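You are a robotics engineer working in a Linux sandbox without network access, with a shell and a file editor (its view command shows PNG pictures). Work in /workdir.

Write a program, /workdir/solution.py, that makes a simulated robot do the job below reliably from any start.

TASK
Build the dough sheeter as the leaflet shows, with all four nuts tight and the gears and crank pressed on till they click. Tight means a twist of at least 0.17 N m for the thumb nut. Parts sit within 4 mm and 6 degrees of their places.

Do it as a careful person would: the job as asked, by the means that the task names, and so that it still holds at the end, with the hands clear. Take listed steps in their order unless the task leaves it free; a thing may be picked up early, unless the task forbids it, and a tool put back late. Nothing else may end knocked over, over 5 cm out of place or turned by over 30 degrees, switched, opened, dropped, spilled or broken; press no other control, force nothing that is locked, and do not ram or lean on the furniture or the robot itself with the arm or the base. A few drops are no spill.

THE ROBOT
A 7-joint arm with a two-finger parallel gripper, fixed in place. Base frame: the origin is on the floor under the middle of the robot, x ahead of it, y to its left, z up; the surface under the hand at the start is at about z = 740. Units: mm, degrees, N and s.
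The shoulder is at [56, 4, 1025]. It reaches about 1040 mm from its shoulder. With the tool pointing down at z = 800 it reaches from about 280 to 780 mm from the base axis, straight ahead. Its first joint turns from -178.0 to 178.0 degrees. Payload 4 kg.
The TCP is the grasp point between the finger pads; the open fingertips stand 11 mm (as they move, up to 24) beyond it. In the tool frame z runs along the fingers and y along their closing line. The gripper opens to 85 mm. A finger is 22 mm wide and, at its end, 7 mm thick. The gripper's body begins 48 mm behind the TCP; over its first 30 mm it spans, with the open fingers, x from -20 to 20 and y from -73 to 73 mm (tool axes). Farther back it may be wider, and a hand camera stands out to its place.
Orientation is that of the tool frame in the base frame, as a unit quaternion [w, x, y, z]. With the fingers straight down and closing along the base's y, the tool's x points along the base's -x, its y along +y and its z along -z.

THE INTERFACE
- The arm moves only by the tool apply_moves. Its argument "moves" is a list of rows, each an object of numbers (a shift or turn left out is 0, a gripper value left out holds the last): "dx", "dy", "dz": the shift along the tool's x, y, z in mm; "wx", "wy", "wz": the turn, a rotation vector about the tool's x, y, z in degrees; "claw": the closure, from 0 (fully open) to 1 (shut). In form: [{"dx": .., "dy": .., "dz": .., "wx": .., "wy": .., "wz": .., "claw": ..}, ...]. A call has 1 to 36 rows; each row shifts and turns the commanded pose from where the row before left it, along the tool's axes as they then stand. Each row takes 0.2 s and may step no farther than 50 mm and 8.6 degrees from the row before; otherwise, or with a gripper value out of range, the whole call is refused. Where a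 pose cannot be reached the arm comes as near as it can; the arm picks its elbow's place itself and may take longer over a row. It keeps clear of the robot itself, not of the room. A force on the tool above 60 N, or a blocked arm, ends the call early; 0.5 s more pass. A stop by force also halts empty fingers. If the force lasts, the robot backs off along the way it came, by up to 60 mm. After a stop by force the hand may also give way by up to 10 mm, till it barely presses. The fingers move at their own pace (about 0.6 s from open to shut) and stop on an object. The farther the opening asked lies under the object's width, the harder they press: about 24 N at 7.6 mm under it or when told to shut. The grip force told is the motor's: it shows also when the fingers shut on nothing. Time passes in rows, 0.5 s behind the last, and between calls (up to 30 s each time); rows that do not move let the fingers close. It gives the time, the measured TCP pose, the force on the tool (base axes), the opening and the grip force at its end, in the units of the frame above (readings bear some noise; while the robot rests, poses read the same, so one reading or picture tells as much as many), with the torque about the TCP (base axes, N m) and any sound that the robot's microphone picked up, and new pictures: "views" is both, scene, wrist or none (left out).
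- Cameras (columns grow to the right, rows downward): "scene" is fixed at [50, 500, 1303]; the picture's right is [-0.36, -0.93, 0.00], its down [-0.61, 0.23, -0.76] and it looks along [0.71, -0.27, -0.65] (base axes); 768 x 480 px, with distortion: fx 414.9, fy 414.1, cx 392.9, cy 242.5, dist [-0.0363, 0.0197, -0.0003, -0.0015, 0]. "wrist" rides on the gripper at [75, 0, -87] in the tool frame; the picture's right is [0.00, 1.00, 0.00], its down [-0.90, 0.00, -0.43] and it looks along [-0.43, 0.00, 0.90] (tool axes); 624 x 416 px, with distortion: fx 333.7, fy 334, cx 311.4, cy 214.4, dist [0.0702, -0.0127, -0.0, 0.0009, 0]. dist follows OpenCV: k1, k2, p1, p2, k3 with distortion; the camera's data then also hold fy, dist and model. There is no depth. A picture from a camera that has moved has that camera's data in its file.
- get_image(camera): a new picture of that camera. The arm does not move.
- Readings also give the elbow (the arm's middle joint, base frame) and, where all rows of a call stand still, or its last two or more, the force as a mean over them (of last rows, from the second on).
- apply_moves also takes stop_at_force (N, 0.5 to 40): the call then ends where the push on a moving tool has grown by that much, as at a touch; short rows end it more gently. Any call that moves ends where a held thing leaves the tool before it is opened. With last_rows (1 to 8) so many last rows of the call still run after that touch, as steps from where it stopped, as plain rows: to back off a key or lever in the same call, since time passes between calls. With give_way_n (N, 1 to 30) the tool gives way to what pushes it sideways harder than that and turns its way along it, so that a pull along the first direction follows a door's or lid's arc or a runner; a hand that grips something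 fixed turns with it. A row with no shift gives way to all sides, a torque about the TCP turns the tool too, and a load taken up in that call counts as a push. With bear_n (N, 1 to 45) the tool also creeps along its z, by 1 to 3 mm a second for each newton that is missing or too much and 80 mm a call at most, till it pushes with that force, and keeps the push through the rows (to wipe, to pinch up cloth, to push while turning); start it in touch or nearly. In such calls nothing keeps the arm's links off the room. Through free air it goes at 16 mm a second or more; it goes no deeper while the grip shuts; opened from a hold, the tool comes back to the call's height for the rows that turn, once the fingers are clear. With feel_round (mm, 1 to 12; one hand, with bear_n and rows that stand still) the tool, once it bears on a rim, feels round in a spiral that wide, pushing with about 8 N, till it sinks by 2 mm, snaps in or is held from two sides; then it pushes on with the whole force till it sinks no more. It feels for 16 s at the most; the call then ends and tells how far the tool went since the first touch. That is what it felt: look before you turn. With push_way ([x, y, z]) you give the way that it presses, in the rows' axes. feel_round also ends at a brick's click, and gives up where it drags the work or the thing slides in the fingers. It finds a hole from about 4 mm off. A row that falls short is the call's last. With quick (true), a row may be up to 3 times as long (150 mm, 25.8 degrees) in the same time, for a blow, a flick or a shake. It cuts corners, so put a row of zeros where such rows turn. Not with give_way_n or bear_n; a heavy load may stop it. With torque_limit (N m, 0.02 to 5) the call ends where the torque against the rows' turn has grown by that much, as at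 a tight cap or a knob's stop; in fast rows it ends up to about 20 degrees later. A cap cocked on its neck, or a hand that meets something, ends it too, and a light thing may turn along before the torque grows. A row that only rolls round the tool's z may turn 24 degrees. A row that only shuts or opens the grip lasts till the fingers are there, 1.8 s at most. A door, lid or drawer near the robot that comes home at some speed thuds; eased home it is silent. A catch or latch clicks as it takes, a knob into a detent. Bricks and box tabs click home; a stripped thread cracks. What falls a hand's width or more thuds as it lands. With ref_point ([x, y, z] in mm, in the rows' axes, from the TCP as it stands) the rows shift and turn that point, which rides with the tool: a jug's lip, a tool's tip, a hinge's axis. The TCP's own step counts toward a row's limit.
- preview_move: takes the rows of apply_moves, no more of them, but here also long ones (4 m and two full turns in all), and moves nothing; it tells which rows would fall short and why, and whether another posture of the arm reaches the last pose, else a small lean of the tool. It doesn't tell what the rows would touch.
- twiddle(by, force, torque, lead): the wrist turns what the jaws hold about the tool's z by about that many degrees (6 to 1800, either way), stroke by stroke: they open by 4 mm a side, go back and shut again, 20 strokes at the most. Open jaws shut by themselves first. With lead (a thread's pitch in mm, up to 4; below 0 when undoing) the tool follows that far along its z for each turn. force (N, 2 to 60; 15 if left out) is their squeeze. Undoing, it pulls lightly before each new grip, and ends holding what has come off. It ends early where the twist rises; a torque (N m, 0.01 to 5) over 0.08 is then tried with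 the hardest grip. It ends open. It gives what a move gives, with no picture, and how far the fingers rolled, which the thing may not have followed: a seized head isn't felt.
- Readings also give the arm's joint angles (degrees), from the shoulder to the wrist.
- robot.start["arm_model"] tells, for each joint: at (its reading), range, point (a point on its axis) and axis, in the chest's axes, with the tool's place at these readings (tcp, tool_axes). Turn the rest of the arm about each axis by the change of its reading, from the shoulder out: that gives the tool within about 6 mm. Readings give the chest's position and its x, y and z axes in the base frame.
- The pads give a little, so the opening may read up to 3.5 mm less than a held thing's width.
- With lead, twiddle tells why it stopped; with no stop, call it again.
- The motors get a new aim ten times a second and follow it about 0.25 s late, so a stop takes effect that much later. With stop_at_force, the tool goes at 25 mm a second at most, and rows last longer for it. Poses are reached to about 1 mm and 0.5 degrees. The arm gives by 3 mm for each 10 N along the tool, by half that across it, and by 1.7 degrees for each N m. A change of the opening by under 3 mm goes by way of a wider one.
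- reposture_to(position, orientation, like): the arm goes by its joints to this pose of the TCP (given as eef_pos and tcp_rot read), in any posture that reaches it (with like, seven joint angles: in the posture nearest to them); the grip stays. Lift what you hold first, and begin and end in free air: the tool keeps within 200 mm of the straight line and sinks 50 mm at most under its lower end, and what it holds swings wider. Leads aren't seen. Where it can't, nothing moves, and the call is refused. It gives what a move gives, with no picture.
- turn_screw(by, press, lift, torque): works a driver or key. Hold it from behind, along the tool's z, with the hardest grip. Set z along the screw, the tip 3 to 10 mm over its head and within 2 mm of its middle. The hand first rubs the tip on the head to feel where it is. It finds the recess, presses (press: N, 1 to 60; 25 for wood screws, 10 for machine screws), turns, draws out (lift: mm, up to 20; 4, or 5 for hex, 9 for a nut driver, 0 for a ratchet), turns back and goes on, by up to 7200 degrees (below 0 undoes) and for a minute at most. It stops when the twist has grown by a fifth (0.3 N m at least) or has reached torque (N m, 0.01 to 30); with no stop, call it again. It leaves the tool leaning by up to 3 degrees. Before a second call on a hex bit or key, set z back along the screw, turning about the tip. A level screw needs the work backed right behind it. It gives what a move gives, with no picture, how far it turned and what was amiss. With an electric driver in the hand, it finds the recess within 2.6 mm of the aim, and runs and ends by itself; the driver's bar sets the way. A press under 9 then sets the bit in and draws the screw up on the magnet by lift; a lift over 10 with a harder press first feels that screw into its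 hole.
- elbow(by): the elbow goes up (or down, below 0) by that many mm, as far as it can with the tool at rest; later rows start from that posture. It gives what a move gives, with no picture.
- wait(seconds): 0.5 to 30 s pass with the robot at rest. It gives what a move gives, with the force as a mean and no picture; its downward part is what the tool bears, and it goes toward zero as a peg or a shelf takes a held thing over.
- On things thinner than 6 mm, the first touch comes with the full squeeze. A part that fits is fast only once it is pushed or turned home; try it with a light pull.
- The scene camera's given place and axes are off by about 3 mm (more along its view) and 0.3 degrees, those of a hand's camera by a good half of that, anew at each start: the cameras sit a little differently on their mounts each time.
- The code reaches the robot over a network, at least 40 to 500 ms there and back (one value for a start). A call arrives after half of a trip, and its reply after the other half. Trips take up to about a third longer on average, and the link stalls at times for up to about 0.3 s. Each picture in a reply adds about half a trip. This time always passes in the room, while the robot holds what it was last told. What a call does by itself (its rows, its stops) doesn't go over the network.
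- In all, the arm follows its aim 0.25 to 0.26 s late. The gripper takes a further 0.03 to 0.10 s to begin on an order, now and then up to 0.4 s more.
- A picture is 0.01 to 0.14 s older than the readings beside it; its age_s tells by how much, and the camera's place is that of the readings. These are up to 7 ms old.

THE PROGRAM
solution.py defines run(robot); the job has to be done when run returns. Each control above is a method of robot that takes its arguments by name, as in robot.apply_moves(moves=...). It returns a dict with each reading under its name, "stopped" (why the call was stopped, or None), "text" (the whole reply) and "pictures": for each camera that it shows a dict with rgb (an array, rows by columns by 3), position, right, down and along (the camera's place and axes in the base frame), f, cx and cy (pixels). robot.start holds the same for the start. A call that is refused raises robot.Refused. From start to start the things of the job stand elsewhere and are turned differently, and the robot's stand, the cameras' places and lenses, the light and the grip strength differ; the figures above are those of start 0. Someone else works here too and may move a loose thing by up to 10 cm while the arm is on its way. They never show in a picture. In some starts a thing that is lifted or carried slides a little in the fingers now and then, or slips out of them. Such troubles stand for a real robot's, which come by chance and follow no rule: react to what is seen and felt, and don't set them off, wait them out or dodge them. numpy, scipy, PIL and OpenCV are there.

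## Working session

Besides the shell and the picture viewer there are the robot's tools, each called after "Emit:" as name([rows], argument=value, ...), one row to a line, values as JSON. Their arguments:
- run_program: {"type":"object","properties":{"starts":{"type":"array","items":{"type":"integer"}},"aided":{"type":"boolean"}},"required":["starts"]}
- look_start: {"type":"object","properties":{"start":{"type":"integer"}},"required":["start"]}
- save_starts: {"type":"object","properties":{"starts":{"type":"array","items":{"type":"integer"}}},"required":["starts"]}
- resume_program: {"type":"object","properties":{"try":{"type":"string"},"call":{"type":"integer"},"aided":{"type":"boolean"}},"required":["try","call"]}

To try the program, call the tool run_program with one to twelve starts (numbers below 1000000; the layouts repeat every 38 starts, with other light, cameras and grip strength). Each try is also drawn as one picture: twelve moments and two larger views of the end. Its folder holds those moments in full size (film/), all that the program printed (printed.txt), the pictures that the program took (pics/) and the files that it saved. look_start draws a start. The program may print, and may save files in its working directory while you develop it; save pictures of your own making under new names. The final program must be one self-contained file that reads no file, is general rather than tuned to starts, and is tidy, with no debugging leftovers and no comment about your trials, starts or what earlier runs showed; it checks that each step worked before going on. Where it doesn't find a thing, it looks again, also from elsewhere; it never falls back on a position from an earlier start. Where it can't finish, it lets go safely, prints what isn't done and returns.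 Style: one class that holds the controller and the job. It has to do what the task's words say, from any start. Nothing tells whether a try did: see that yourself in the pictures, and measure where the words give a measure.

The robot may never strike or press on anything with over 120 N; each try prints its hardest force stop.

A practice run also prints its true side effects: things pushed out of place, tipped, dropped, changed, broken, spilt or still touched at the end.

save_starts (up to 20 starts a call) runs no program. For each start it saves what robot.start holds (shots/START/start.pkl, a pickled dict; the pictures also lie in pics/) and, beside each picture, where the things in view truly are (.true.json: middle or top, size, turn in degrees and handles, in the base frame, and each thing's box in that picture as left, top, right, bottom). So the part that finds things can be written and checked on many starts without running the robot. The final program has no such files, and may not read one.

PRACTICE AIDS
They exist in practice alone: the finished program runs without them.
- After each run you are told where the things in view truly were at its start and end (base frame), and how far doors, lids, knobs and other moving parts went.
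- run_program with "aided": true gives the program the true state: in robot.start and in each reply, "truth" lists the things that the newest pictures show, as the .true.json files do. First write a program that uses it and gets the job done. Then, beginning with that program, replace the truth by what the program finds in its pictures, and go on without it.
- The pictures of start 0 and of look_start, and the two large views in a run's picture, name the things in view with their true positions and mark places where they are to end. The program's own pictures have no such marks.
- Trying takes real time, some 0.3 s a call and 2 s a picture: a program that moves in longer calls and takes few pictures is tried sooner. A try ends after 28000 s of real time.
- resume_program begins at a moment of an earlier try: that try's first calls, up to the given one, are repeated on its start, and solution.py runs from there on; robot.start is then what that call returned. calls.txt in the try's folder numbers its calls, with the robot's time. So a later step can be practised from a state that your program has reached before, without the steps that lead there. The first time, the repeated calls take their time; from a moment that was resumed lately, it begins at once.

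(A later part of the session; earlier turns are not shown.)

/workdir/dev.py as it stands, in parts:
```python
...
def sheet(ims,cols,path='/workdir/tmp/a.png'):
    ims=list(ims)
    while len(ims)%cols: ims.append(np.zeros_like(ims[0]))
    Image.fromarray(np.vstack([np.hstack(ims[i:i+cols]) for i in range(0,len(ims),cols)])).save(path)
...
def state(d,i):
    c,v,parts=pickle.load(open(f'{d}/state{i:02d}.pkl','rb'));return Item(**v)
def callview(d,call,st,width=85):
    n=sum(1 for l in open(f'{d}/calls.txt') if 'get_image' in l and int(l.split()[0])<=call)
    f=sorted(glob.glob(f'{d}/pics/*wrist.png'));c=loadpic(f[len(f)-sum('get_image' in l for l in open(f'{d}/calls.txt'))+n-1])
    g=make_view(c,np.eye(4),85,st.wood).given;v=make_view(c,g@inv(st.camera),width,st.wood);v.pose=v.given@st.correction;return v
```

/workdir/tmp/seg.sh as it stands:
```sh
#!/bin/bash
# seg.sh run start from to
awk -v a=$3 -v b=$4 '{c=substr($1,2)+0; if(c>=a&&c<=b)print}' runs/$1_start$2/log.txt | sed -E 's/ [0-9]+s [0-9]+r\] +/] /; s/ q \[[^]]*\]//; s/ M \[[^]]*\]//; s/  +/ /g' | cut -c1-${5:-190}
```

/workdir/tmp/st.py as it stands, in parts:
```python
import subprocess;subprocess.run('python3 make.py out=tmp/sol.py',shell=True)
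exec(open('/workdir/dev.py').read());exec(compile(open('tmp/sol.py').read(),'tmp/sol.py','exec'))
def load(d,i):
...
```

Emit:
run_program(starts=[47,58,74,75,1,3,5,6,7,10,14,17])

```text
start 47: the program ran to its end; ended at 1248 s after 502 calls; force stops 0; side effects: none; picture: runs/018_start47/film.png
truly, at the start (base frame, mm): sheeter base middle [450.0, 168.0, 821.0], turned -115.0 degrees; slotted cheek middle [627.0, 328.0, 800.0], turned -98.0 degrees; cap bar middle [415.0, 445.0, 748.0], turned -175.0 degrees; low bronze bearing middle [324.0, 424.0, 750.0], turned 108.0 degrees; gap block middle [624.0, 397.0, 761.0], turned 45.0 degrees; top bearing middle [429.0, 641.0, 757.0], turned -17.0 degrees; slotted cheek middle [488.0, 467.0, 800.0], turned -111.0 degrees; cap bar middle [618.0, 653.0, 748.0], turned -139.0 degrees; low bronze bearing middle [535.0, 371.0, 750.0], turned 77.0 degrees; gap block middle [450.0, 537.0, 761.0], turned 126.0 degrees; top bearing middle [548.0, 550.0, 757.0], turned 132.0 degrees; white roller middle [510.0, -138.0, 766.0], turned -180.0 degrees; steel roller middle [582.0, -145.0, 766.0], turned 180.0 degrees; feed bridge middle [715.0, -165.0, 785.0], turned 62.0 degrees; thumb nut middle [437.0, 702.0, 748.0], turned -54.0 degrees; thumb nut middle [366.0, 529.0, 748.0], turned 23.0 degrees
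truly, at the end (base frame, mm): sheeter base middle [450.0, 168.0, 821.0], turned -115.0 degrees; slotted cheek middle [511.0, 230.0, 817.0], turned -115.0 degrees; cap bar middle [542.0, 389.0, 749.0], turned -21.0 degrees; low bronze bearing middle [442.0, 81.0, 789.0], turned 65.0 degrees; gap block middle [511.0, 230.0, 820.0], turned 65.0 degrees; top bearing middle [443.0, 81.0, 859.0], turned -115.0 degrees; slotted cheek middle [442.0, 81.0, 817.0], turned -115.0 degrees; cap bar middle [618.0, 653.0, 748.0], turned -139.0 degrees; low bronze bearing middle [510.0, 230.0, 789.0], turned 65.0 degrees; gap block middle [442.0, 81.0, 820.0], turned 65.0 degrees; top bearing middle [511.0, 230.0, 859.0], turned 65.0 degrees; white roller middle [473.0, 149.0, 799.0], turned 155.0 degrees; steel roller middle [470.0, 142.0, 842.0], turned 155.0 degrees; feed bridge middle [715.0, -165.0, 785.0], turned 62.0 degrees; thumb nut middle [437.0, 702.0, 748.0], turned -54.0 degrees; thumb nut middle [366.0, 529.0, 748.0], turned 23.0 degrees
Stopped, as the cap bar cannot be brought to its place. Not mounted: cap bar, cap bar, thumb nut, thumb nut, thumb nut, thumb nut, white gear, black gear, crank, feed bridge
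step 10 real 1689 1:slid; 3:fingers missed bronze bearing; 3:bronze bearing is not where it was; 8:top bearing slipped out; 10:cap bar slipped out

start 58: the program ran to its end; ended at 2569 s after 786 calls; force stops 9, the hardest at 79 N; side effects: none; picture: runs/018_start58/film.png
truly, at the start (base frame, mm): sheeter base middle [378.0, 40.0, 821.0], turned 174.0 degrees; slotted cheek middle [589.0, 179.0, 800.0], turned -92.0 degrees; cap bar middle [460.0, 397.0, 748.0], turned -7.0 degrees; low bronze bearing middle [380.0, 430.0, 750.0], turned 38.0 degrees; gap block middle [402.0, 352.0, 761.0], turned 40.0 degrees; top bearing middle [389.0, 218.0, 757.0], turned 100.0 degrees; slotted cheek middle [586.0, 269.0, 800.0], turned -125.0 degrees; cap bar middle [561.0, 553.0, 748.0], turned 58.0 degrees; low bronze bearing middle [252.0, 376.0, 750.0], turned -16.0 degrees; gap block middle [262.0, 252.0, 761.0], turned 88.0 degrees; top bearing middle [307.0, 393.0, 757.0], turned -164.0 degrees; white roller middle [460.0, -288.0, 766.0], turned -180.0 degrees; steel roller middle [532.0, -295.0, 766.0], turned 180.0 degrees; feed bridge middle [339.0, -386.0, 785.0], turned 133.0 degrees; thumb nut middle [305.0, 189.0, 748.0], turned -48.0 degrees; thumb nut middle [445.0, 496.0, 748.0], turned -103.0 degrees
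truly, at the end (base frame, mm): sheeter base middle [498.0, 116.0, 821.0], turned 174.0 degrees; slotted cheek middle [577.0, 78.0, 817.0], turned 174.0 degrees; cap bar middle [576.0, 79.0, 885.0], turned -6.0 degrees; low bronze bearing middle [414.0, 96.0, 789.0], turned -6.0 degrees; gap block middle [413.0, 96.0, 820.0], turned -6.0 degrees; top bearing middle [577.0, 78.0, 859.0], turned 174.0 degrees; slotted cheek middle [414.0, 96.0, 817.0], turned 174.0 degrees; cap bar middle [414.0, 96.0, 885.0], turned 174.0 degrees; gap block middle [577.0, 78.0, 820.0], turned 174.0 degrees; top bearing middle [414.0, 96.0, 859.0], turned 174.0 degrees; white roller middle [486.0, 88.0, 799.0], turned 84.0 degrees; steel roller middle [481.0, 88.0, 842.0], turned -96.0 degrees; feed bridge middle [339.0, -386.0, 785.0], turned 133.0 degrees; thumb nut middle [580.0, 109.0, 901.0], turned -129.0 degrees; thumb nut middle [573.0, 49.0, 901.0], turned 172.0 degrees; thumb nut middle [417.0, 126.0, 901.0], turned -70.0 degrees
Stopped, as the arm does not get there. Not mounted: white gear, black gear, crank, feed bridge
step 16 real 5429 0:cheek slipped out; 3:fingers missed bronze bearing; 3:bronze bearing is not where it was; 16:base is not in sight; 16:arm does not get there; 16:arm does not get there; 16:arm does not get there; 16:arm does not get there

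start 74: the program ran to its end; ended at 1880 s after 620 calls; force stops 0; side effects: none; picture: runs/018_start74/film.png
truly, at the start (base frame, mm): sheeter base middle [503.0, 104.0, 821.0], turned -149.0 degrees; slotted cheek middle [436.0, 320.0, 800.0], turned -85.0 degrees; cap bar middle [411.0, 455.0, 748.0], turned -46.0 degrees; low bronze bearing middle [646.0, 627.0, 750.0], turned 21.0 degrees; gap block middle [501.0, 527.0, 761.0], turned -77.0 degrees; top bearing middle [333.0, 165.0, 757.0], turned -13.0 degrees; slotted cheek middle [605.0, 387.0, 800.0], turned -114.0 degrees; cap bar middle [634.0, 519.0, 748.0], turned -119.0 degrees; low bronze bearing middle [329.0, 477.0, 750.0], turned -169.0 degrees; gap block middle [383.0, 672.0, 761.0], turned 164.0 degrees; top bearing middle [305.0, 98.0, 757.0], turned -32.0 degrees; white roller middle [510.0, -188.0, 766.0], turned -180.0 degrees; steel roller middle [582.0, -195.0, 766.0], turned 180.0 degrees; feed bridge middle [377.0, -207.0, 785.0], turned -112.0 degrees; thumb nut middle [307.0, 564.0, 748.0], turned 168.0 degrees; thumb nut middle [384.0, 570.0, 748.0], turned 149.0 degrees
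truly, at the end (base frame, mm): sheeter base middle [503.0, 104.0, 821.0], turned -149.0 degrees; slotted cheek middle [589.0, 123.0, 817.0], turned -149.0 degrees; cap bar middle [589.0, 123.0, 885.0], turned -149.0 degrees; gap block middle [589.0, 123.0, 820.0], turned -149.0 degrees; top bearing middle [589.0, 123.0, 859.0], turned -149.0 degrees; slotted cheek middle [449.0, 37.0, 817.0], turned -149.0 degrees; cap bar middle [448.0, 38.0, 885.0], turned -149.0 degrees; low bronze bearing middle [589.0, 123.0, 789.0], turned 31.0 degrees; gap block middle [449.0, 37.0, 820.0], turned 31.0 degrees; top bearing middle [449.0, 38.0, 859.0], turned -148.0 degrees; white roller middle [513.0, 78.0, 799.0], turned -59.0 degrees; steel roller middle [507.0, 72.0, 842.0], turned 121.0 degrees; feed bridge middle [486.0, 134.0, 798.0], turned -149.0 degrees; thumb nut middle [463.0, 12.0, 901.0], turned 86.0 degrees; thumb nut middle [432.0, 63.0, 901.0], turned 32.0 degrees; thumb nut middle [573.0, 148.0, 901.0], turned 172.0 degrees
step 20 real 3645 1:slid; 2:fingers missed bronze bearing; 2:bronze bearing is not where it was; 6:gap block slipped out; 19:slid

start 75: the program ran to its end; ended at 1881 s after 610 calls; force stops 0; side effects: none; picture: runs/018_start75/film.png
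truly, at the start (base frame, mm): sheeter base middle [562.0, 100.0, 821.0], turned -25.0 degrees; slotted cheek middle [619.0, 252.0, 800.0], turned -80.0 degrees; cap bar middle [637.0, 404.0, 748.0], turned -7.0 degrees; low bronze bearing middle [377.0, 302.0, 750.0], turned -74.0 degrees; gap block middle [337.0, 463.0, 761.0], turned 161.0 degrees; top bearing middle [375.0, 134.0, 757.0], turned 31.0 degrees; slotted cheek middle [629.0, 318.0, 800.0], turned -67.0 degrees; cap bar middle [519.0, 552.0, 748.0], turned -82.0 degrees; low bronze bearing middle [504.0, 295.0, 750.0], turned -45.0 degrees; gap block middle [440.0, 412.0, 761.0], turned -97.0 degrees; top bearing middle [377.0, 224.0, 757.0], turned 58.0 degrees; white roller middle [560.0, -238.0, 766.0], turned -180.0 degrees; steel roller middle [632.0, -245.0, 766.0], turned 180.0 degrees; feed bridge middle [414.0, -314.0, 785.0], turned -23.0 degrees; thumb nut middle [648.0, 514.0, 748.0], turned 93.0 degrees; thumb nut middle [517.0, 353.0, 748.0], turned -20.0 degrees
truly, at the end (base frame, mm): sheeter base middle [562.0, 101.0, 821.0], turned -25.0 degrees; slotted cheek middle [500.0, 162.0, 817.0], turned 155.0 degrees; cap bar middle [499.0, 162.0, 885.0], turned -25.0 degrees; low bronze bearing middle [648.0, 92.0, 789.0], turned -25.0 degrees; gap block middle [648.0, 93.0, 820.0], turned 155.0 degrees; top bearing middle [500.0, 162.0, 859.0], turned 155.0 degrees; slotted cheek middle [648.0, 92.0, 817.0], turned 155.0 degrees; cap bar middle [648.0, 92.0, 885.0], turned -25.0 degrees; low bronze bearing middle [500.0, 162.0, 789.0], turned -25.0 degrees; gap block middle [500.0, 162.0, 820.0], turned -25.0 degrees; top bearing middle [648.0, 92.0, 859.0], turned 155.0 degrees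; white roller middle [580.0, 124.0, 799.0], turned 65.0 degrees; steel roller middle [587.0, 121.0, 842.0], turned -115.0 degrees; feed bridge middle [545.0, 67.0, 793.0], turned 155.0 degrees; thumb nut middle [635.0, 64.0, 901.0], turned 58.0 degrees; thumb nut middle [487.0, 134.0, 901.0], turned -92.0 degrees
step 20 real 3641 0:cheek slipped out; 1:slid; 17:slid; 17:black gear has slid too far in fingers; 19:feed bridge slipped out; 19:slid

start 1: the simulator could not run this start; take another

start 3: the program ran to its end; ended at 1986 s after 645 calls; force stops 0; side effects: none; picture: runs/018_start3/film.png
truly, at the start (base frame, mm): sheeter base middle [538.0, 167.0, 821.0], turned -90.0 degrees; slotted cheek middle [487.0, 372.0, 800.0], turned -103.0 degrees; cap bar middle [463.0, 659.0, 748.0], turned -161.0 degrees; low bronze bearing middle [544.0, 542.0, 750.0], turned -117.0 degrees; gap block middle [370.0, 612.0, 761.0], turned 110.0 degrees; top bearing middle [352.0, 478.0, 757.0], turned 124.0 degrees; slotted cheek middle [561.0, 452.0, 800.0], turned -112.0 degrees; cap bar middle [362.0, 345.0, 748.0], turned 103.0 degrees; low bronze bearing middle [560.0, 676.0, 750.0], turned -85.0 degrees; gap block middle [382.0, 120.0, 761.0], turned -28.0 degrees; top bearing middle [622.0, 351.0, 757.0], turned 151.0 degrees; white roller middle [560.0, -138.0, 766.0], turned -180.0 degrees; steel roller middle [632.0, -145.0, 766.0], turned 180.0 degrees; feed bridge middle [442.0, -148.0, 785.0], turned -173.0 degrees; thumb nut middle [446.0, 467.0, 748.0], turned -4.0 degrees; thumb nut middle [410.0, 520.0, 748.0], turned -153.0 degrees
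truly, at the end (base frame, mm): sheeter base middle [538.0, 167.0, 821.0], turned -90.0 degrees; slotted cheek middle [565.0, 249.0, 817.0], turned -89.0 degrees; cap bar middle [567.0, 85.0, 885.0], turned 91.0 degrees; low bronze bearing middle [566.0, 250.0, 789.0], turned -89.0 degrees; gap block middle [567.0, 86.0, 820.0], turned 90.0 degrees; top bearing middle [567.0, 86.0, 859.0], turned 90.0 degrees; slotted cheek middle [567.0, 86.0, 817.0], turned -90.0 degrees; cap bar middle [565.0, 249.0, 885.0], turned 90.0 degrees; gap block middle [566.0, 250.0, 820.0], turned -89.0 degrees; top bearing middle [566.0, 250.0, 859.0], turned 91.0 degrees; white roller middle [566.0, 161.0, 799.0], turned 0.0 degrees; steel roller middle [567.0, 153.0, 842.0], turned -180.0 degrees; feed bridge middle [427.0, -283.0, 785.0], turned -139.0 degrees; thumb nut middle [536.0, 85.0, 901.0], turned -76.0 degrees; thumb nut middle [596.0, 85.0, 901.0], turned 127.0 degrees; thumb nut middle [596.0, 249.0, 901.0], turned -166.0 degrees
Stopped, as the feed bridge has slid too far in the fingers. Not mounted: feed bridge
step 19 real 3643 2:fingers missed bronze bearing; 2:bronze bearing is not where it was; 19:slid; 19:feed bridge has slid too far in fingers; 19:slid; 19:feed bridge has slid too far in fingers; 19:slid; 19:feed bridge has slid too far in fingers; 19:slid; 19:feed bridge has slid too far in fingers

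start 5: the program ran to its end; ended at 1720 s after 558 calls; force stops 0; side effects: none; picture: runs/018_start5/film.png
truly, at the start (base frame, mm): sheeter base middle [529.0, -30.0, 821.0], turned 2.0 degrees; slotted cheek middle [577.0, 194.0, 800.0], turned -71.0 degrees; cap bar middle [758.0, 302.0, 748.0], turned 152.0 degrees; low bronze bearing middle [452.0, 126.0, 750.0], turned -132.0 degrees; gap block middle [633.0, 479.0, 761.0], turned 153.0 degrees; top bearing middle [327.0, 174.0, 757.0], turned -4.0 degrees; slotted cheek middle [600.0, 270.0, 800.0], turned -72.0 degrees; cap bar middle [435.0, 551.0, 748.0], turned -119.0 degrees; low bronze bearing middle [433.0, 245.0, 750.0], turned -104.0 degrees; gap block middle [613.0, 415.0, 761.0], turned -47.0 degrees; top bearing middle [374.0, 4.0, 757.0], turned 80.0 degrees; white roller middle [560.0, -288.0, 766.0], turned -180.0 degrees; steel roller middle [631.0, -295.0, 766.0], turned 180.0 degrees; feed bridge middle [410.0, -362.0, 785.0], turned -72.0 degrees; thumb nut middle [360.0, 388.0, 748.0], turned -112.0 degrees; thumb nut middle [619.0, 364.0, 748.0], turned 92.0 degrees
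truly, at the end (base frame, mm): sheeter base middle [529.0, -29.0, 821.0], turned 2.0 degrees; slotted cheek middle [447.0, -4.0, 817.0], turned -178.0 degrees; cap bar middle [446.0, -4.0, 885.0], turned 2.0 degrees; gap block middle [611.0, 2.0, 820.0], turned 2.0 degrees; top bearing middle [611.0, 2.0, 859.0], turned -178.0 degrees; slotted cheek middle [610.0, 2.0, 817.0], turned -178.0 degrees; cap bar middle [610.0, 2.0, 885.0], turned -178.0 degrees; low bronze bearing middle [611.0, 2.0, 789.0], turned -178.0 degrees; gap block middle [446.0, -3.0, 820.0], turned -178.0 degrees; top bearing middle [446.0, -3.0, 859.0], turned -178.0 degrees; white roller middle [535.0, -1.0, 799.0], turned 92.0 degrees; steel roller middle [543.0, 0.0, 842.0], turned -88.0 degrees; feed bridge middle [531.0, -67.0, 793.0], turned -178.0 degrees; thumb nut middle [445.0, 26.0, 901.0], turned 174.0 degrees; thumb nut middle [611.0, -28.0, 901.0], turned 39.0 degrees; thumb nut middle [447.0, -34.0, 901.0], turned 132.0 degrees
step 20 real 3311

start 6: the program ran to its end; ended at 1942 s after 650 calls; force stops 0; side effects: none; picture: runs/018_start6/film.png
truly, at the start (base frame, mm): sheeter base middle [498.0, 18.0, 821.0], turned -86.0 degrees; slotted cheek middle [617.0, 213.0, 800.0], turned -85.0 degrees; cap bar middle [420.0, 426.0, 748.0], turned -92.0 degrees; low bronze bearing middle [432.0, 361.0, 750.0], turned 122.0 degrees; gap block middle [669.0, 21.0, 761.0], turned -136.0 degrees; top bearing middle [533.0, 315.0, 757.0], turned -167.0 degrees; slotted cheek middle [516.0, 226.0, 800.0], turned -121.0 degrees; cap bar middle [695.0, 148.0, 748.0], turned 84.0 degrees; low bronze bearing middle [355.0, 325.0, 750.0], turned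 -159.0 degrees; gap block middle [427.0, 210.0, 761.0], turned 3.0 degrees; top bearing middle [562.0, 429.0, 757.0], turned -130.0 degrees; white roller middle [560.0, -288.0, 766.0], turned -180.0 degrees; steel roller middle [632.0, -295.0, 766.0], turned 180.0 degrees; feed bridge middle [391.0, -352.0, 785.0], turned -53.0 degrees; thumb nut middle [609.0, 285.0, 748.0], turned -174.0 degrees; thumb nut middle [638.0, 478.0, 748.0], turned -141.0 degrees
truly, at the end (base frame, mm): sheeter base middle [498.0, 18.0, 821.0], turned -86.0 degrees; slotted cheek middle [532.0, -62.0, 817.0], turned 94.0 degrees; cap bar middle [532.0, -61.0, 885.0], turned -86.0 degrees; gap block middle [532.0, -62.0, 820.0], turned -86.0 degrees; top bearing middle [520.0, 103.0, 859.0], turned 94.0 degrees; slotted cheek middle [520.0, 102.0, 817.0], turned -86.0 degrees; cap bar middle [521.0, 102.0, 885.0], turned 94.0 degrees; gap block middle [520.0, 103.0, 820.0], turned -86.0 degrees; top bearing middle [532.0, -61.0, 859.0], turned -86.0 degrees; white roller middle [526.0, 15.0, 799.0], turned 4.0 degrees; steel roller middle [528.0, 7.0, 842.0], turned -176.0 degrees; feed bridge middle [461.0, 15.0, 793.0], turned -86.0 degrees; thumb nut middle [491.0, 100.0, 901.0], turned 124.0 degrees; thumb nut middle [502.0, -64.0, 901.0], turned 150.0 degrees; thumb nut middle [562.0, -60.0, 901.0], turned 79.0 degrees; thumb nut middle [551.0, 104.0, 901.0], turned 106.0 degrees
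step 20 real 3931 17:stuck; 17:stuck; 17:stuck; 17:stuck; 17:black gear does not go in

start 7: the program ran to its end; ended at 1644 s after 562 calls; force stops 0; side effects: none; picture: runs/018_start7/film.png
truly, at the start (base frame, mm): sheeter base middle [501.0, 22.0, 821.0], turned -102.0 degrees; slotted cheek middle [649.0, 216.0, 800.0], turned -74.0 degrees; cap bar middle [399.0, 199.0, 748.0], turned 100.0 degrees; low bronze bearing middle [570.0, 295.0, 750.0], turned -77.0 degrees; gap block middle [475.0, 302.0, 761.0], turned 21.0 degrees; top bearing middle [420.0, 513.0, 757.0], turned -158.0 degrees; slotted cheek middle [544.0, 233.0, 800.0], turned -63.0 degrees; cap bar middle [544.0, 389.0, 748.0], turned -72.0 degrees; low bronze bearing middle [317.0, 514.0, 750.0], turned 134.0 degrees; gap block middle [447.0, 410.0, 761.0], turned -147.0 degrees; top bearing middle [703.0, 144.0, 757.0], turned 8.0 degrees; white roller middle [560.0, -288.0, 766.0], turned -180.0 degrees; steel roller middle [632.0, -295.0, 766.0], turned 180.0 degrees; feed bridge middle [413.0, -339.0, 785.0], turned 129.0 degrees; thumb nut middle [363.0, 323.0, 748.0], turned 96.0 degrees; thumb nut middle [671.0, 533.0, 748.0], turned 48.0 degrees
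truly, at the end (base frame, mm): sheeter base middle [500.0, 22.0, 821.0], turned -102.0 degrees; slotted cheek middle [510.0, -64.0, 817.0], turned -102.0 degrees; cap bar middle [546.0, 96.0, 885.0], turned 77.0 degrees; low bronze bearing middle [546.0, 97.0, 789.0], turned -102.0 degrees; gap block middle [546.0, 97.0, 820.0], turned -103.0 degrees; top bearing middle [511.0, -63.0, 859.0], turned 77.0 degrees; slotted cheek middle [546.0, 97.0, 817.0], turned 78.0 degrees; cap bar middle [511.0, -64.0, 885.0], turned -103.0 degrees; low bronze bearing middle [511.0, -63.0, 789.0], turned 77.0 degrees; gap block middle [511.0, -63.0, 820.0], turned 78.0 degrees; top bearing middle [546.0, 97.0, 859.0], turned -102.0 degrees; white roller middle [527.0, 11.0, 799.0], turned -13.0 degrees; steel roller middle [526.0, 3.0, 842.0], turned 168.0 degrees; feed bridge middle [464.0, 30.0, 793.0], turned 78.0 degrees; thumb nut middle [516.0, 103.0, 901.0], turned 40.0 degrees; thumb nut middle [540.0, -70.0, 901.0], turned -75.0 degrees
step 20 real 3303 19:slid

start 10: the program ran to its end; ended at 2184 s after 813 calls; force stops 0; side effects: none; picture: runs/018_start10/film.png
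truly, at the start (base frame, mm): sheeter base middle [542.0, 174.0, 821.0], turned -97.0 degrees; slotted cheek middle [566.0, 324.0, 800.0], turned -98.0 degrees; cap bar middle [397.0, 339.0, 748.0], turned -175.0 degrees; low bronze bearing middle [687.0, 165.0, 750.0], turned 132.0 degrees; gap block middle [373.0, 205.0, 761.0], turned -115.0 degrees; top bearing middle [623.0, 639.0, 757.0], turned 14.0 degrees; slotted cheek middle [618.0, 402.0, 800.0], turned -104.0 degrees; cap bar middle [469.0, 382.0, 748.0], turned -105.0 degrees; low bronze bearing middle [375.0, 524.0, 750.0], turned 21.0 degrees; gap block middle [509.0, 441.0, 761.0], turned 59.0 degrees; top bearing middle [345.0, 436.0, 757.0], turned -4.0 degrees; white roller middle [560.0, -138.0, 766.0], turned -180.0 degrees; steel roller middle [632.0, -145.0, 766.0], turned 180.0 degrees; feed bridge middle [442.0, -197.0, 785.0], turned 52.0 degrees; thumb nut middle [414.0, 691.0, 748.0], turned 73.0 degrees; thumb nut middle [612.0, 496.0, 748.0], turned -4.0 degrees
truly, at the end (base frame, mm): sheeter base middle [542.0, 174.0, 821.0], turned -97.0 degrees; slotted cheek middle [581.0, 251.0, 817.0], turned -97.0 degrees; cap bar middle [561.0, 89.0, 885.0], turned 83.0 degrees; low bronze bearing middle [581.0, 251.0, 789.0], turned 83.0 degrees; gap block middle [560.0, 88.0, 820.0], turned -97.0 degrees; top bearing middle [560.0, 89.0, 859.0], turned -97.0 degrees; slotted cheek middle [560.0, 89.0, 817.0], turned -97.0 degrees; cap bar middle [581.0, 251.0, 885.0], turned -97.0 degrees; low bronze bearing middle [559.0, 88.0, 789.0], turned -98.0 degrees; gap block middle [581.0, 251.0, 820.0], turned 83.0 degrees; top bearing middle [581.0, 251.0, 859.0], turned -97.0 degrees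; white roller middle [569.0, 164.0, 799.0], turned -7.0 degrees; steel roller middle [569.0, 156.0, 842.0], turned 173.0 degrees; feed bridge middle [505.0, 178.0, 793.0], turned 83.0 degrees; thumb nut middle [590.0, 85.0, 901.0], turned -35.0 degrees; thumb nut middle [610.0, 248.0, 901.0], turned -53.0 degrees
step 20 real 4438 3:fingers missed bronze bearing; 3:bronze bearing is not where it was; 17:stuck; 17:stuck; 17:stuck; 17:stuck; 17:black gear does not go in; 17:slid; 17:stuck; 17:stuck; 17:stuck; 17:stuck; 17:black gear does not go in; 17:stuck; 17:stuck; 19:slid

start 14: the program ran to its end; ended at 1996 s after 628 calls; force stops 0; side effects: none; picture: runs/018_start14/film.png
truly, at the start (base frame, mm): sheeter base middle [496.0, 70.0, 821.0], turned 158.0 degrees; slotted cheek middle [558.0, 238.0, 800.0], turned -54.0 degrees; cap bar middle [624.0, 475.0, 748.0], turned 107.0 degrees; low bronze bearing middle [280.0, 119.0, 750.0], turned -1.0 degrees; gap block middle [492.0, 590.0, 761.0], turned -72.0 degrees; top bearing middle [339.0, 325.0, 757.0], turned 141.0 degrees; slotted cheek middle [551.0, 307.0, 800.0], turned -79.0 degrees; cap bar middle [434.0, 392.0, 748.0], turned 66.0 degrees; low bronze bearing middle [295.0, 438.0, 750.0], turned -119.0 degrees; gap block middle [390.0, 500.0, 761.0], turned -45.0 degrees; top bearing middle [280.0, 252.0, 757.0], turned 5.0 degrees; white roller middle [510.0, -238.0, 766.0], turned -180.0 degrees; steel roller middle [582.0, -245.0, 766.0], turned 180.0 degrees; feed bridge middle [329.0, -386.0, 785.0], turned -64.0 degrees; thumb nut middle [708.0, 453.0, 748.0], turned 27.0 degrees; thumb nut middle [424.0, 562.0, 748.0], turned -72.0 degrees
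truly, at the end (base frame, mm): sheeter base middle [496.0, 70.0, 821.0], turned 158.0 degrees; slotted cheek middle [562.0, 14.0, 817.0], turned -21.0 degrees; cap bar middle [410.0, 73.0, 885.0], turned 158.0 degrees; low bronze bearing middle [562.0, 14.0, 789.0], turned -21.0 degrees; gap block middle [409.0, 73.0, 820.0], turned -21.0 degrees; top bearing middle [409.0, 73.0, 859.0], turned 159.0 degrees; slotted cheek middle [409.0, 74.0, 817.0], turned 159.0 degrees; cap bar middle [561.0, 13.0, 885.0], turned 158.0 degrees; low bronze bearing middle [409.0, 73.0, 789.0], turned 159.0 degrees; gap block middle [562.0, 14.0, 820.0], turned -21.0 degrees; top bearing middle [562.0, 14.0, 859.0], turned -21.0 degrees; white roller middle [480.0, 46.0, 799.0], turned -111.0 degrees; steel roller middle [472.0, 48.0, 842.0], turned 69.0 degrees; feed bridge middle [510.0, 104.0, 793.0], turned -22.0 degrees; thumb nut middle [420.0, 101.0, 901.0], turned -67.0 degrees; thumb nut middle [398.0, 45.0, 901.0], turned -158.0 degrees
step 20 real 3958 2:bronze bearing slipped out; 4:slid; 18:base is not where it was; 18:crank slipped out; 18:base is not where it was; 19:slid

start 17: the program ran to its end; ended at 2196 s after 788 calls; force stops 0; side effects: none; picture: runs/018_start17/film.png
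truly, at the start (base frame, mm): sheeter base middle [468.0, 174.0, 821.0], turned 63.0 degrees; slotted cheek middle [532.0, 370.0, 800.0], turned -88.0 degrees; cap bar middle [606.0, 699.0, 748.0], turned -155.0 degrees; low bronze bearing middle [536.0, 483.0, 750.0], turned -83.0 degrees; gap block middle [302.0, 278.0, 761.0], turned -127.0 degrees; top bearing middle [370.0, 641.0, 757.0], turned 125.0 degrees; slotted cheek middle [572.0, 416.0, 800.0], turned -84.0 degrees; cap bar middle [744.0, 429.0, 748.0], turned 20.0 degrees; low bronze bearing middle [405.0, 543.0, 750.0], turned -7.0 degrees; gap block middle [366.0, 452.0, 761.0], turned -9.0 degrees; top bearing middle [494.0, 712.0, 757.0], turned 57.0 degrees; white roller middle [510.0, -138.0, 766.0], turned -180.0 degrees; steel roller middle [582.0, -145.0, 766.0], turned 180.0 degrees; feed bridge middle [368.0, -155.0, 785.0], turned 170.0 degrees; thumb nut middle [582.0, 591.0, 748.0], turned 24.0 degrees; thumb nut middle [375.0, 388.0, 748.0], turned -84.0 degrees
truly, at the end (base frame, mm): sheeter base middle [468.0, 174.0, 821.0], turned 63.0 degrees; slotted cheek middle [406.0, 112.0, 817.0], turned -117.0 degrees; cap bar middle [479.0, 260.0, 885.0], turned -116.0 degrees; low bronze bearing middle [406.0, 113.0, 789.0], turned -117.0 degrees; gap block middle [406.0, 112.0, 820.0], turned -116.0 degrees; top bearing middle [406.0, 113.0, 859.0], turned 63.0 degrees; slotted cheek middle [480.0, 260.0, 817.0], turned -116.0 degrees; cap bar middle [406.0, 114.0, 885.0], turned 63.0 degrees; low bronze bearing middle [480.0, 260.0, 789.0], turned -117.0 degrees; gap block middle [479.0, 260.0, 820.0], turned -116.0 degrees; top bearing middle [480.0, 260.0, 859.0], turned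 64.0 degrees; white roller middle [447.0, 194.0, 799.0], turned 153.0 degrees; steel roller middle [449.0, 200.0, 842.0], turned -26.0 degrees; feed bridge middle [388.0, 455.0, 785.0], turned -40.0 degrees; thumb nut middle [582.0, 591.0, 748.0], turned 24.0 degrees; thumb nut middle [379.0, 127.0, 901.0], turned -136.0 degrees
Stopped, as the thumb nut cannot be brought to its place. Not mounted: thumb nut, thumb nut, white gear, black gear, crank, feed bridge
step 14 real 3662 4:white roller slipped out; 8:top bearing slipped out; 8:top bearing slipped out; 11:cap bar slipped out; 11:cap bar slipped out; 14:thumb nut slipped out; 14:crank slipped out
```

```bash
cd /workdir && for s in 47; do grep -nE 'STEP|TROUBLE|found [a-z]|nudge|drag|grasp' runs/018_start$s/log.txt | sed -E 's/ [0-9]+s [0-9]+r\] +/] /' | awk '/STEP 10/{p=1} p' | cut -c1-170; done
```

```text
352:[262] STEP 10 cap bar
355:[264] grasp cap bar [ 51.44 570.21  51.7   -0.    -0.    43.25] opening 33.7 [ 0.  0. 19.]
360:[268] TROUBLE the cap bar slipped out
363:[272] found cap bar:[439. 448. 749.]:[-1.  0.  0.]:0.69
366:[276] found cap bar:[439. 448. 749.]:[-1. -0. -0.]:0.64
367:[276] nudge cap bar [ 55.12 593.31  52.35  -0.     0.   -10.12] [ 78.49 -78.49   0.  ]
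377:[287] found cap bar:[487. 439. 749.]:[-1.  0.  0.]:0.71
380:[291] found cap bar:[487. 439. 749.]:[-1. -0.  0.]:0.77
381:[291] nudge cap bar [  45.13  643.67   52.35    0.      0.   -105.13] [-75.34 -43.5    0.  ]
391:[302] found cap bar:[422. 400. 749.]:[-1.  0. -0.]:0.65
394:[306] found cap bar:[422. 400. 749.]:[-1. -0.  0.]:0.63
395:[306] nudge cap bar [ 51.04 512.86  52.35  -0.    -0.    38.96] [95.  0.  0.]
405:[317] found cap bar:[487. 418. 749.]:[-1.  0. -0.]:0.88
408:[321] found cap bar:[487. 418. 749.]:[-1. -0. -0.]:0.65
409:[321] nudge cap bar [  42.73  633.08   52.35    0.      0.   -117.73] [-91.76 -24.59   0.  ]
419:[332] found cap bar:[437. 382. 749.]:[-1.  0.  0.]:0.75
422:[336] found cap bar:[437. 382. 749.]:[-1.  0.  0.]:0.65
423:[336] nudge cap bar [ 44.31 506.35  52.35   0.    -0.   105.69] [43.5  75.34  0.  ]
433:[347] found cap bar:[476. 448. 749.]:[-1.  0. -0.]:0.77
436:[351] found cap bar:[476. 447. 749.]:[-1.  0. -0.]:0.66
437:[351] nudge cap bar [ 46.89 643.19  52.35   0.     0.   -91.89] [-61.52 -61.52   0.  ]
447:[362] found cap bar:[425. 395. 749.]:[-1. -0. -0.]:0.64
450:[366] found cap bar:[425. 394. 749.]:[-1. -0.  0.]:0.58
451:[366] nudge cap bar [ 51.39 506.03  52.35  -0.    -0.    38.61] [103.   0.   0.]
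461:[377] found cap bar:[477. 421. 749.]:[-1. -0.  0.]:0.71
464:[381] found cap bar:[477. 421. 749.]:[-1.  0. -0.]:0.68
465:[381] nudge cap bar [  42.98  634.9    52.35    0.      0.   -117.98] [-99.49 -26.66   0.  ]
475:[392] found cap bar:[436. 383. 749.]:[-1. -0.  0.]:0.75
478:[396] found cap bar:[435. 383. 749.]:[-1.  0.  0.]:0.70
479:[396] nudge cap bar [ 44.84 505.33  52.35   0.    -0.   105.16] [43.5  75.34  0.  ]
489:[407] found cap bar:[473. 449. 749.]:[-1. -0.  0.]:0.75
492:[411] found cap bar:[473. 448. 749.]:[-1.  0. -0.]:0.65
493:[411] nudge cap bar [ 47.13 641.91  52.35   0.     0.   -92.13] [-61.52 -61.52   0.  ]
503:[422] found cap bar:[422. 395. 749.]:[-1. -0. -0.]:0.64
506:[426] found cap bar:[422. 395. 749.]:[-1. -0.  0.]:0.63
507:[426] nudge cap bar [ 51.7  504.59  52.35  -0.    -0.    38.3 ] [103.   0.   0.]
517:[437] found cap bar:[471. 422. 749.]:[-1.  0. -0.]:0.67
520:[441] found cap bar:[471. 422. 749.]:[-1.  0. -0.]:0.65
521:[441] nudge cap bar [  43.39  631.4    52.35    0.      0.   -118.39] [-99.49 -26.66   0.  ]
531:[452] found cap bar:[428. 383. 749.]:[-1.  0. -0.]:0.73
534:[456] found cap bar:[428. 383. 749.]:[-1.  0.  0.]:0.70
535:[456] nudge cap bar [ 46.43 490.7   52.35  -0.    -0.    88.57] [67.18 67.18  0.  ]
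545:[467] found cap bar:[476. 444. 749.]:[-1. -0.  0.]:0.72
548:[471] found cap bar:[476. 443. 749.]:[-1. -0. -0.]:0.69
549:[471] nudge cap bar [  45.89  646.28   52.35    0.      0.   -105.89] [-82.27 -47.5    0.  ]
559:[482] found cap bar:[430. 395. 749.]:[-1.  0. -0.]:0.73
562:[486] found cap bar:[430. 394. 749.]:[-1.  0. -0.]:0.72
563:[486] nudge cap bar [ 52.07 499.54  52.35  -0.    -0.    37.93] [119.   0.   0.]
573:[497] found cap bar:[543. 389. 749.]:[-1. -0.  0.]:0.64
576:[501] found cap bar:[543. 389. 749.]:[-1.  0. -0.]:0.57
```

```bash
cd /workdir && for s in 17; do grep -E 'STEP|TROUBLE|found [a-z]|nudge|drag|grasp' runs/018_start$s/log.txt | sed -E 's/ [0-9]+s [0-9]+r\] +/] /' | awk '/STEP 14/{p=1} p' | cut -c1-170; done
```

```text
[533] STEP 14 thumb nut
[536] grasp thumb nut [ 38.23 714.16  47.73   1.17  -9.93   6.74] opening 40.4 [-3.04  0.   19.23]
[541] TROUBLE the thumb nut slipped out
[545] found thumb nut:[408. 520. 752.]:[-1. -0.  0.]:0.53
[575] found thumb nut:[408. 520. 752.]:[-1. -0.  0.]:0.52
[586] found thumb nut:[458. 212. 768.]:[-1. -0. -0.]:0.43
[590] found thumb nut:[447. 188. 768.]:[-1.  0.  0.]:0.37
[594] found thumb nut:[433. 185. 768.]:[-1. -0. -0.]:0.54
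[596] grasp white gear [   1.39  375.26   17.88   15.89   27.17 -103.59] opening 64.6 [-2.93  0.   16.64]
[608] grasp crank [ -6.65 378.54  52.5   -0.    -0.   -67.86] opening 38 [29.  58.  17.5]
[614] TROUBLE the crank slipped out
[618] found crank:[ 502. -246.  750.]:[-0. -0.  1.]:0.66
[622] found crank:[ 501. -246.  750.]:[0. 0. 1.]:0.58
[624] grasp black gear [-24.77 307.45  46.21  14.7   13.56 -47.31] opening 64.6 [-5.78  0.   15.88]
[637] grasp feed bridge [-30.13 287.74 125.7   -0.    -0.   -69.81] opening 19.8 [60.  0. 56.]
[651] grasp feed bridge [ 47.83 558.56 125.7   -0.    -0.     2.57] opening 19.8 [60.  0. 56.]
[663] grasp feed bridge [ 48.06 559.78 125.7   -0.    -0.     1.79] opening 19.8 [60.  0. 56.]
[675] grasp feed bridge [ 48.05 561.   125.7    0.     0.     1.78] opening 19.8 [60.  0. 56.]
[688] grasp feed bridge [ 48.11 560.35 125.7   -0.    -0.     1.81] opening 19.8 [60.  0. 56.]
[700] grasp feed bridge [ 48.09 560.68 125.7   -0.    -0.     1.96] opening 19.8 [60.  0. 56.]
[712] grasp feed bridge [ 47.95 561.11 125.7   -0.     0.     2.53] opening 19.8 [60.  0. 56.]
[725] grasp feed bridge [ 48.01 561.5  125.7   -0.     0.     2.14] opening 19.8 [60.  0. 56.]
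[737] grasp feed bridge [ 48.03 560.46 125.7   -0.    -0.     2.29] opening 19.8 [60.  0. 56.]
[750] grasp feed bridge [ 48.02 560.71 125.7   -0.    -0.     1.71] opening 19.8 [60.  0. 56.]
[763] grasp feed bridge [ 48.17 561.92 125.7   -0.    -0.     1.79] opening 19.8 [60.  0. 56.]
[776] grasp feed bridge [ 48.08 561.92 125.7   -0.     0.     1.91] opening 19.8 [60.  0. 56.]
```

```bash
cd /workdir && tmp/seg.sh 018 17 533 596 150 | grep -v '^\[[0-9]*\] mv' ; ls runs/018_start17/pics | sed -n '1,400p' | awk -F_ '$1>=540 && $1<=596' | grep png | tr '\n' ' '; cat dev.py | head -60
```

```text
[533] base [0.07 0.04] -0.01 found 0.46 of 629
[533] check thumb nut 0.9 found 0.57 0.57 of 49
[533] STEP 14 thumb nut
[534] elbow [-22.3, 12.9, -52.8, 103.0, 10.8, 69.6, -23.7] [140.5, -40.8, 1435.2]
[536] again thumb nut [-0.51 -0.51] 0.00 merit [0.45 0.45]
[536] grasp thumb nut [ 38.23 714.16 47.73 1.17 -9.93 6.74] opening 40.4 [-3.04 0. 19.23]
[541] TROUBLE the thumb nut slipped out
[545] found thumb nut:[408. 520. 752.]:[-1. -0. 0.]:0.53
[546] elbow [61.8, 39.9, -14.0, 62.6, 9.7, 76.0, 56.3] [189.5, 233.5, 1349.0]
[575] found thumb nut:[408. 520. 752.]:[-1. -0. 0.]:0.52
[582] elbow [37.0, 15.5, 27.7, 94.8, -7.6, 71.6, -103.3] [156.1, 63.1, 1429.8]
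[586] base [-0.08 0.08] 0.10 found 0.55 of 3496
[586] found thumb nut:[458. 212. 768.]:[-1. -0. -0.]:0.43
[590] found thumb nut:[447. 188. 768.]:[-1. 0. 0.]:0.37
[594] found thumb nut:[433. 185. 768.]:[-1. -0. -0.]:0.54
[596] again white gear [-0.75 0.29] -0.48 merit [0.64 0.64]
[596] grasp white gear [ 1.39 375.26 17.88 15.89 27.17 -103.59] opening 64.6 [-2.93 0. 16.64]
545_wrist.png 587_wrist.png 590_wrist.png import numpy as np, cv2, json, pickle, glob, time, sys, os
from PIL import Image
np.set_printoptions(suppress=True,precision=2,linewidth=170)
for _f in sorted(glob.glob('/workdir/src/[0abc]_*.py')): exec(compile(open(_f).read(),_f,'exec'))
def loadpic(f):
    c=json.load(open(f[:-3]+'json'));c['rgb']=np.array(Image.open(f).convert('RGB'));return c
def sheet(ims,cols,path='/workdir/tmp/a.png'):
    ims=list(ims)
    while len(ims)%cols: ims.append(np.zeros_like(ims[0]))
    Image.fromarray(np.vstack([np.hstack(ims[i:i+cols]) for i in range(0,len(ims),cols)])).save(path)
def runviews(d,sel=slice(None),width=85):
    fs=sorted(glob.glob(f'{d}/pics/*wrist.png'));c0=loadpic(fs[0]);wood=wood_colour(c0['rgb']);v0=make_view(c0,np.eye(4),85,wood)
    st=pickle.load(open(f"/workdir/shots/{int(d.split('start')[-1])}/start.pkl",'rb'));T0=np.eye(4);T0[:3,:3]=Rotation.from_quat(np.roll(st['tcp_rot'],-1)).as_matrix();T0[:3,3]=st['eef_pos']
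    M=inv(v0.given)@T0;out=[]
    for f in fs[sel]:
        c=loadpic(f);g=make_view(c,np.eye(4),85,wood).given;out.append(make_view(c,g@M,width,wood))
    return out
def draw(v,pieces,others=(),scale=1,col=(0,255,0),im=None):
    if im is None: im=cv2.resize(np.uint8(v.rgb),None,fx=scale,fy=scale,interpolation=cv2.INTER_CUBIC)
    if pieces:
        P,_=edges_of(v,list(pieces),list(others))
        for p in (project(v,put(inv(v.pose),P))+.5)*scale-.5: cv2.circle(im,(int(p[0]*16),int(p[1]*16)),10,col,-1,cv2.LINE_AA,4)
    return im
def yaw_of(T): return np.degrees(np.arctan2(T[1,0],T[0,0]))
def closeup(v,pieces,others=(),size=360,half=None,col=(0,255,0),centre=None):
    sh,T=pieces[0];q=put(inv(v.pose)@T,sh.middle) if centre is None else put(inv(v.pose),centre);m=project(v,q);s=size/(2*(half or sh.radius*1.25)*v.K[0,0]/q[2])
    M=np.array([[s,0,size/2-s*m[0]],[0,s,size/2-s*m[1]]]);im=cv2.warpAffine(np.uint8(v.rgb),M,(size,size),flags=cv2.INTER_CUBIC)
    P,_=edges_of(v,list(pieces),list(others))
    for p in project(v,put(inv(v.pose),P))*s+M[:,2]: cv2.circle(im,(int(p[0]*16),int(p[1]*16)),14,col,-1,cv2.LINE_AA,4)
    return im
def state(d,i):
    c,v,parts=pickle.load(open(f'{d}/state{i:02d}.pkl','rb'));return Item(**v)
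def callview(d,call,st,width=85):
    n=sum(1 for l in open(f'{d}/calls.txt') if 'get_image' in l and int(l.split()[0])<=call)
    f=sorted(glob.glob(f'{d}/pics/*wrist.png'));c=loadpic(f[len(f)-sum('get_image' in l for l in open(f'{d}/calls.txt'))+n-1])
    g=make_view(c,np.eye(4),85,st.wood).given;v=make_view(c,g@inv(st.camera),width,st.wood);v.pose=v.given@st.correction;return v
```

```bash
cd /workdir && ls runs/018_start17/pics | grep png | tail -70 | tr '\n' ' '; sed -n 538,552p runs/018_start17/calls.txt | cut -c1-150; ls runs/018_start17 | head -20 | tr '\n' ' '; cat tmp/vs.py
```

```text
414_wrist.png 416_wrist.png 426_wrist.png 428_wrist.png 430_wrist.png 432_wrist.png 434_wrist.png 443_wrist.png 445_wrist.png 447_wrist.png 449_wrist.png 451_wrist.png 458_wrist.png 461_wrist.png 463_wrist.png 465_wrist.png 467_wrist.png 474_wrist.png 485_wrist.png 488_wrist.png 494_wrist.png 536_wrist.png 539_wrist.png 545_wrist.png 587_wrist.png 590_wrist.png 597_wrist.png 599_wrist.png 602_wrist.png 604_wrist.png 607_wrist.png 610_wrist.png 612_wrist.png 614_wrist.png 616_wrist.png 618_wrist.png 620_wrist.png 622_wrist.png 624_wrist.png 626_wrist.png 628_wrist.png 630_wrist.png 632_wrist.png 634_wrist.png 636_wrist.png 639_wrist.png 641_wrist.png 644_wrist.png 646_wrist.png 648_wrist.png 650_wrist.png 652_wrist.png 665_wrist.png 673_wrist.png 675_wrist.png 677_wrist.png 679_wrist.png 681_wrist.png 695_wrist.png 709_wrist.png 721_wrist.png 734_wrist.png 747_wrist.png 759_wrist.png 771_wrist.png 785_wrist.png 797_wrist.png 810_wrist.png 824_wrist.png 837_wrist.png 538 1474.3 s apply_moves
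539 1475.3 s apply_moves
540 1476.8 s apply_moves
541 1481.1 s apply_moves
542 1486.3 s apply_moves
543 1486.5 s get_image
544 1491.9 s apply_moves
545 1491.9 s get_image
546 1495.1 s elbow
547 1498.6 s apply_moves
548 1498.7 s get_image
549 1503.6 s apply_moves
550 1503.7 s get_image
551 1512.5 s apply_moves
552 1514.2 s apply_moves
calls.txt d041_00_hand.pkl d061_01_hand.pkl d081_02_hand.pkl d101_03_hand.pkl d137_04_hand.pkl d153_05_hand.pkl d171_06_hand.pkl d191_07_hand.pkl d240_08_hand.pkl d269_09_hand.pkl d304_10_hand.pkl d427_11_hand.pkl d446_12_hand.pkl d494_13_hand.pkl film film.png log.txt pics printed.txt import sys,numpy as np,cv2
from PIL import Image
fs=sys.argv[1:];ims=[np.array(Image.open(f).convert('RGB')) for f in fs]
cols=2 if len(ims)<=4 else 3
w=900 if cols==2 else 640
ims=[cv2.putText(cv2.resize(i,(w,w*2//3),interpolation=cv2.INTER_AREA),f.split('start')[-1],(5,18),0,.6,(255,255,0),2) for i,f in zip(ims,fs)]
while len(ims)%cols: ims.append(ims[0]*0)
Image.fromarray(np.vstack([np.hstack(ims[i:i+cols]) for i in range(0,len(ims),cols)])).save('/workdir/tmp/a.png')
```

```bash
cd /workdir && for d in runs/018_start17 runs/018_start10 runs/018_start58 runs/018_start5; do echo $d $(ls $d | wc -l) $(du -sm $d | cut -f1) pics $(ls $d/pics | grep -c png) getimg $(grep -c get_image $d/calls.txt); done; ls runs/018_start17/pics | grep png | head -130 | tr '\n' ' ' | sed 's/_wrist.png//g'; ls runs/018_start17/pics | grep png | tail -3; cat runs/018_start17/pics/545_wrist.json; df -h /workdir | tail -1
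```

```text
runs/018_start17 100 57 pics 157 getimg 155
runs/018_start10 140 57 pics 138 getimg 136
runs/018_start58 96 55 pics 131 getimg 129
runs/018_start5 109 39 pics 85 getimg 83
000_scene.png 000 004 006 009 011 013 016 018 020 023 025 027 030 033 035 038 041 044 052 065 067 076 088 091 099 109 111 114 122 133 135 138 146 148 151 153 155 163 172 174 181 191 193 201 212 215 222 232 234 243 245 247 249 252 259 261 263 266 268 275 284 286 300 306 318 328 330 332 334 336 344 352 362 364 366 368 378 380 382 384 394 396 398 400 410 412 414 416 426 428 430 432 434 443 445 447 449 451 458 461 463 465 467 474 485 488 494 536 539 545 587 590 597 599 602 604 607 610 612 614 616 618 620 622 624 626 628 630 632 810_wrist.png
824_wrist.png
837_wrist.png
{"position": [442.6, 168.4, 1033.4], "right": [0.5514, -0.8342, 0.0002], "down": [-0.7534, -0.498, 0.4295], "along": [-0.3582, -0.237, -0.9031], "f": 333.7, "cx": 311.4, "cy": 214.4, "fy": 334.0, "dist": [0.0702, -0.0127, -0.0, 0.0009, 0], "model": "radial", "age_s": 0.116}/dev/vda        252G  3.4G   78G   5% /
```

```bash
cd /workdir && export OMP_NUM_THREADS=1 && cat > tmp/cv.py <<'EOF'
# cv.py run start step call... : sheet of wrist pictures
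exec(open('/workdir/dev.py').read())
d=f'runs/{sys.argv[1]}_start{sys.argv[2]}';st=state(d,0)
ims=[cv2.putText(np.uint8(callview(d,int(c),st).rgb).copy(),c,(5,18),0,.6,(255,255,0),2) for c in sys.argv[3:]]
sheet(ims,2 if len(ims)<=4 else 3)
EOF
python3 tmp/cv.py 018 17 543 545 548 550
```

```text
(no output)
```

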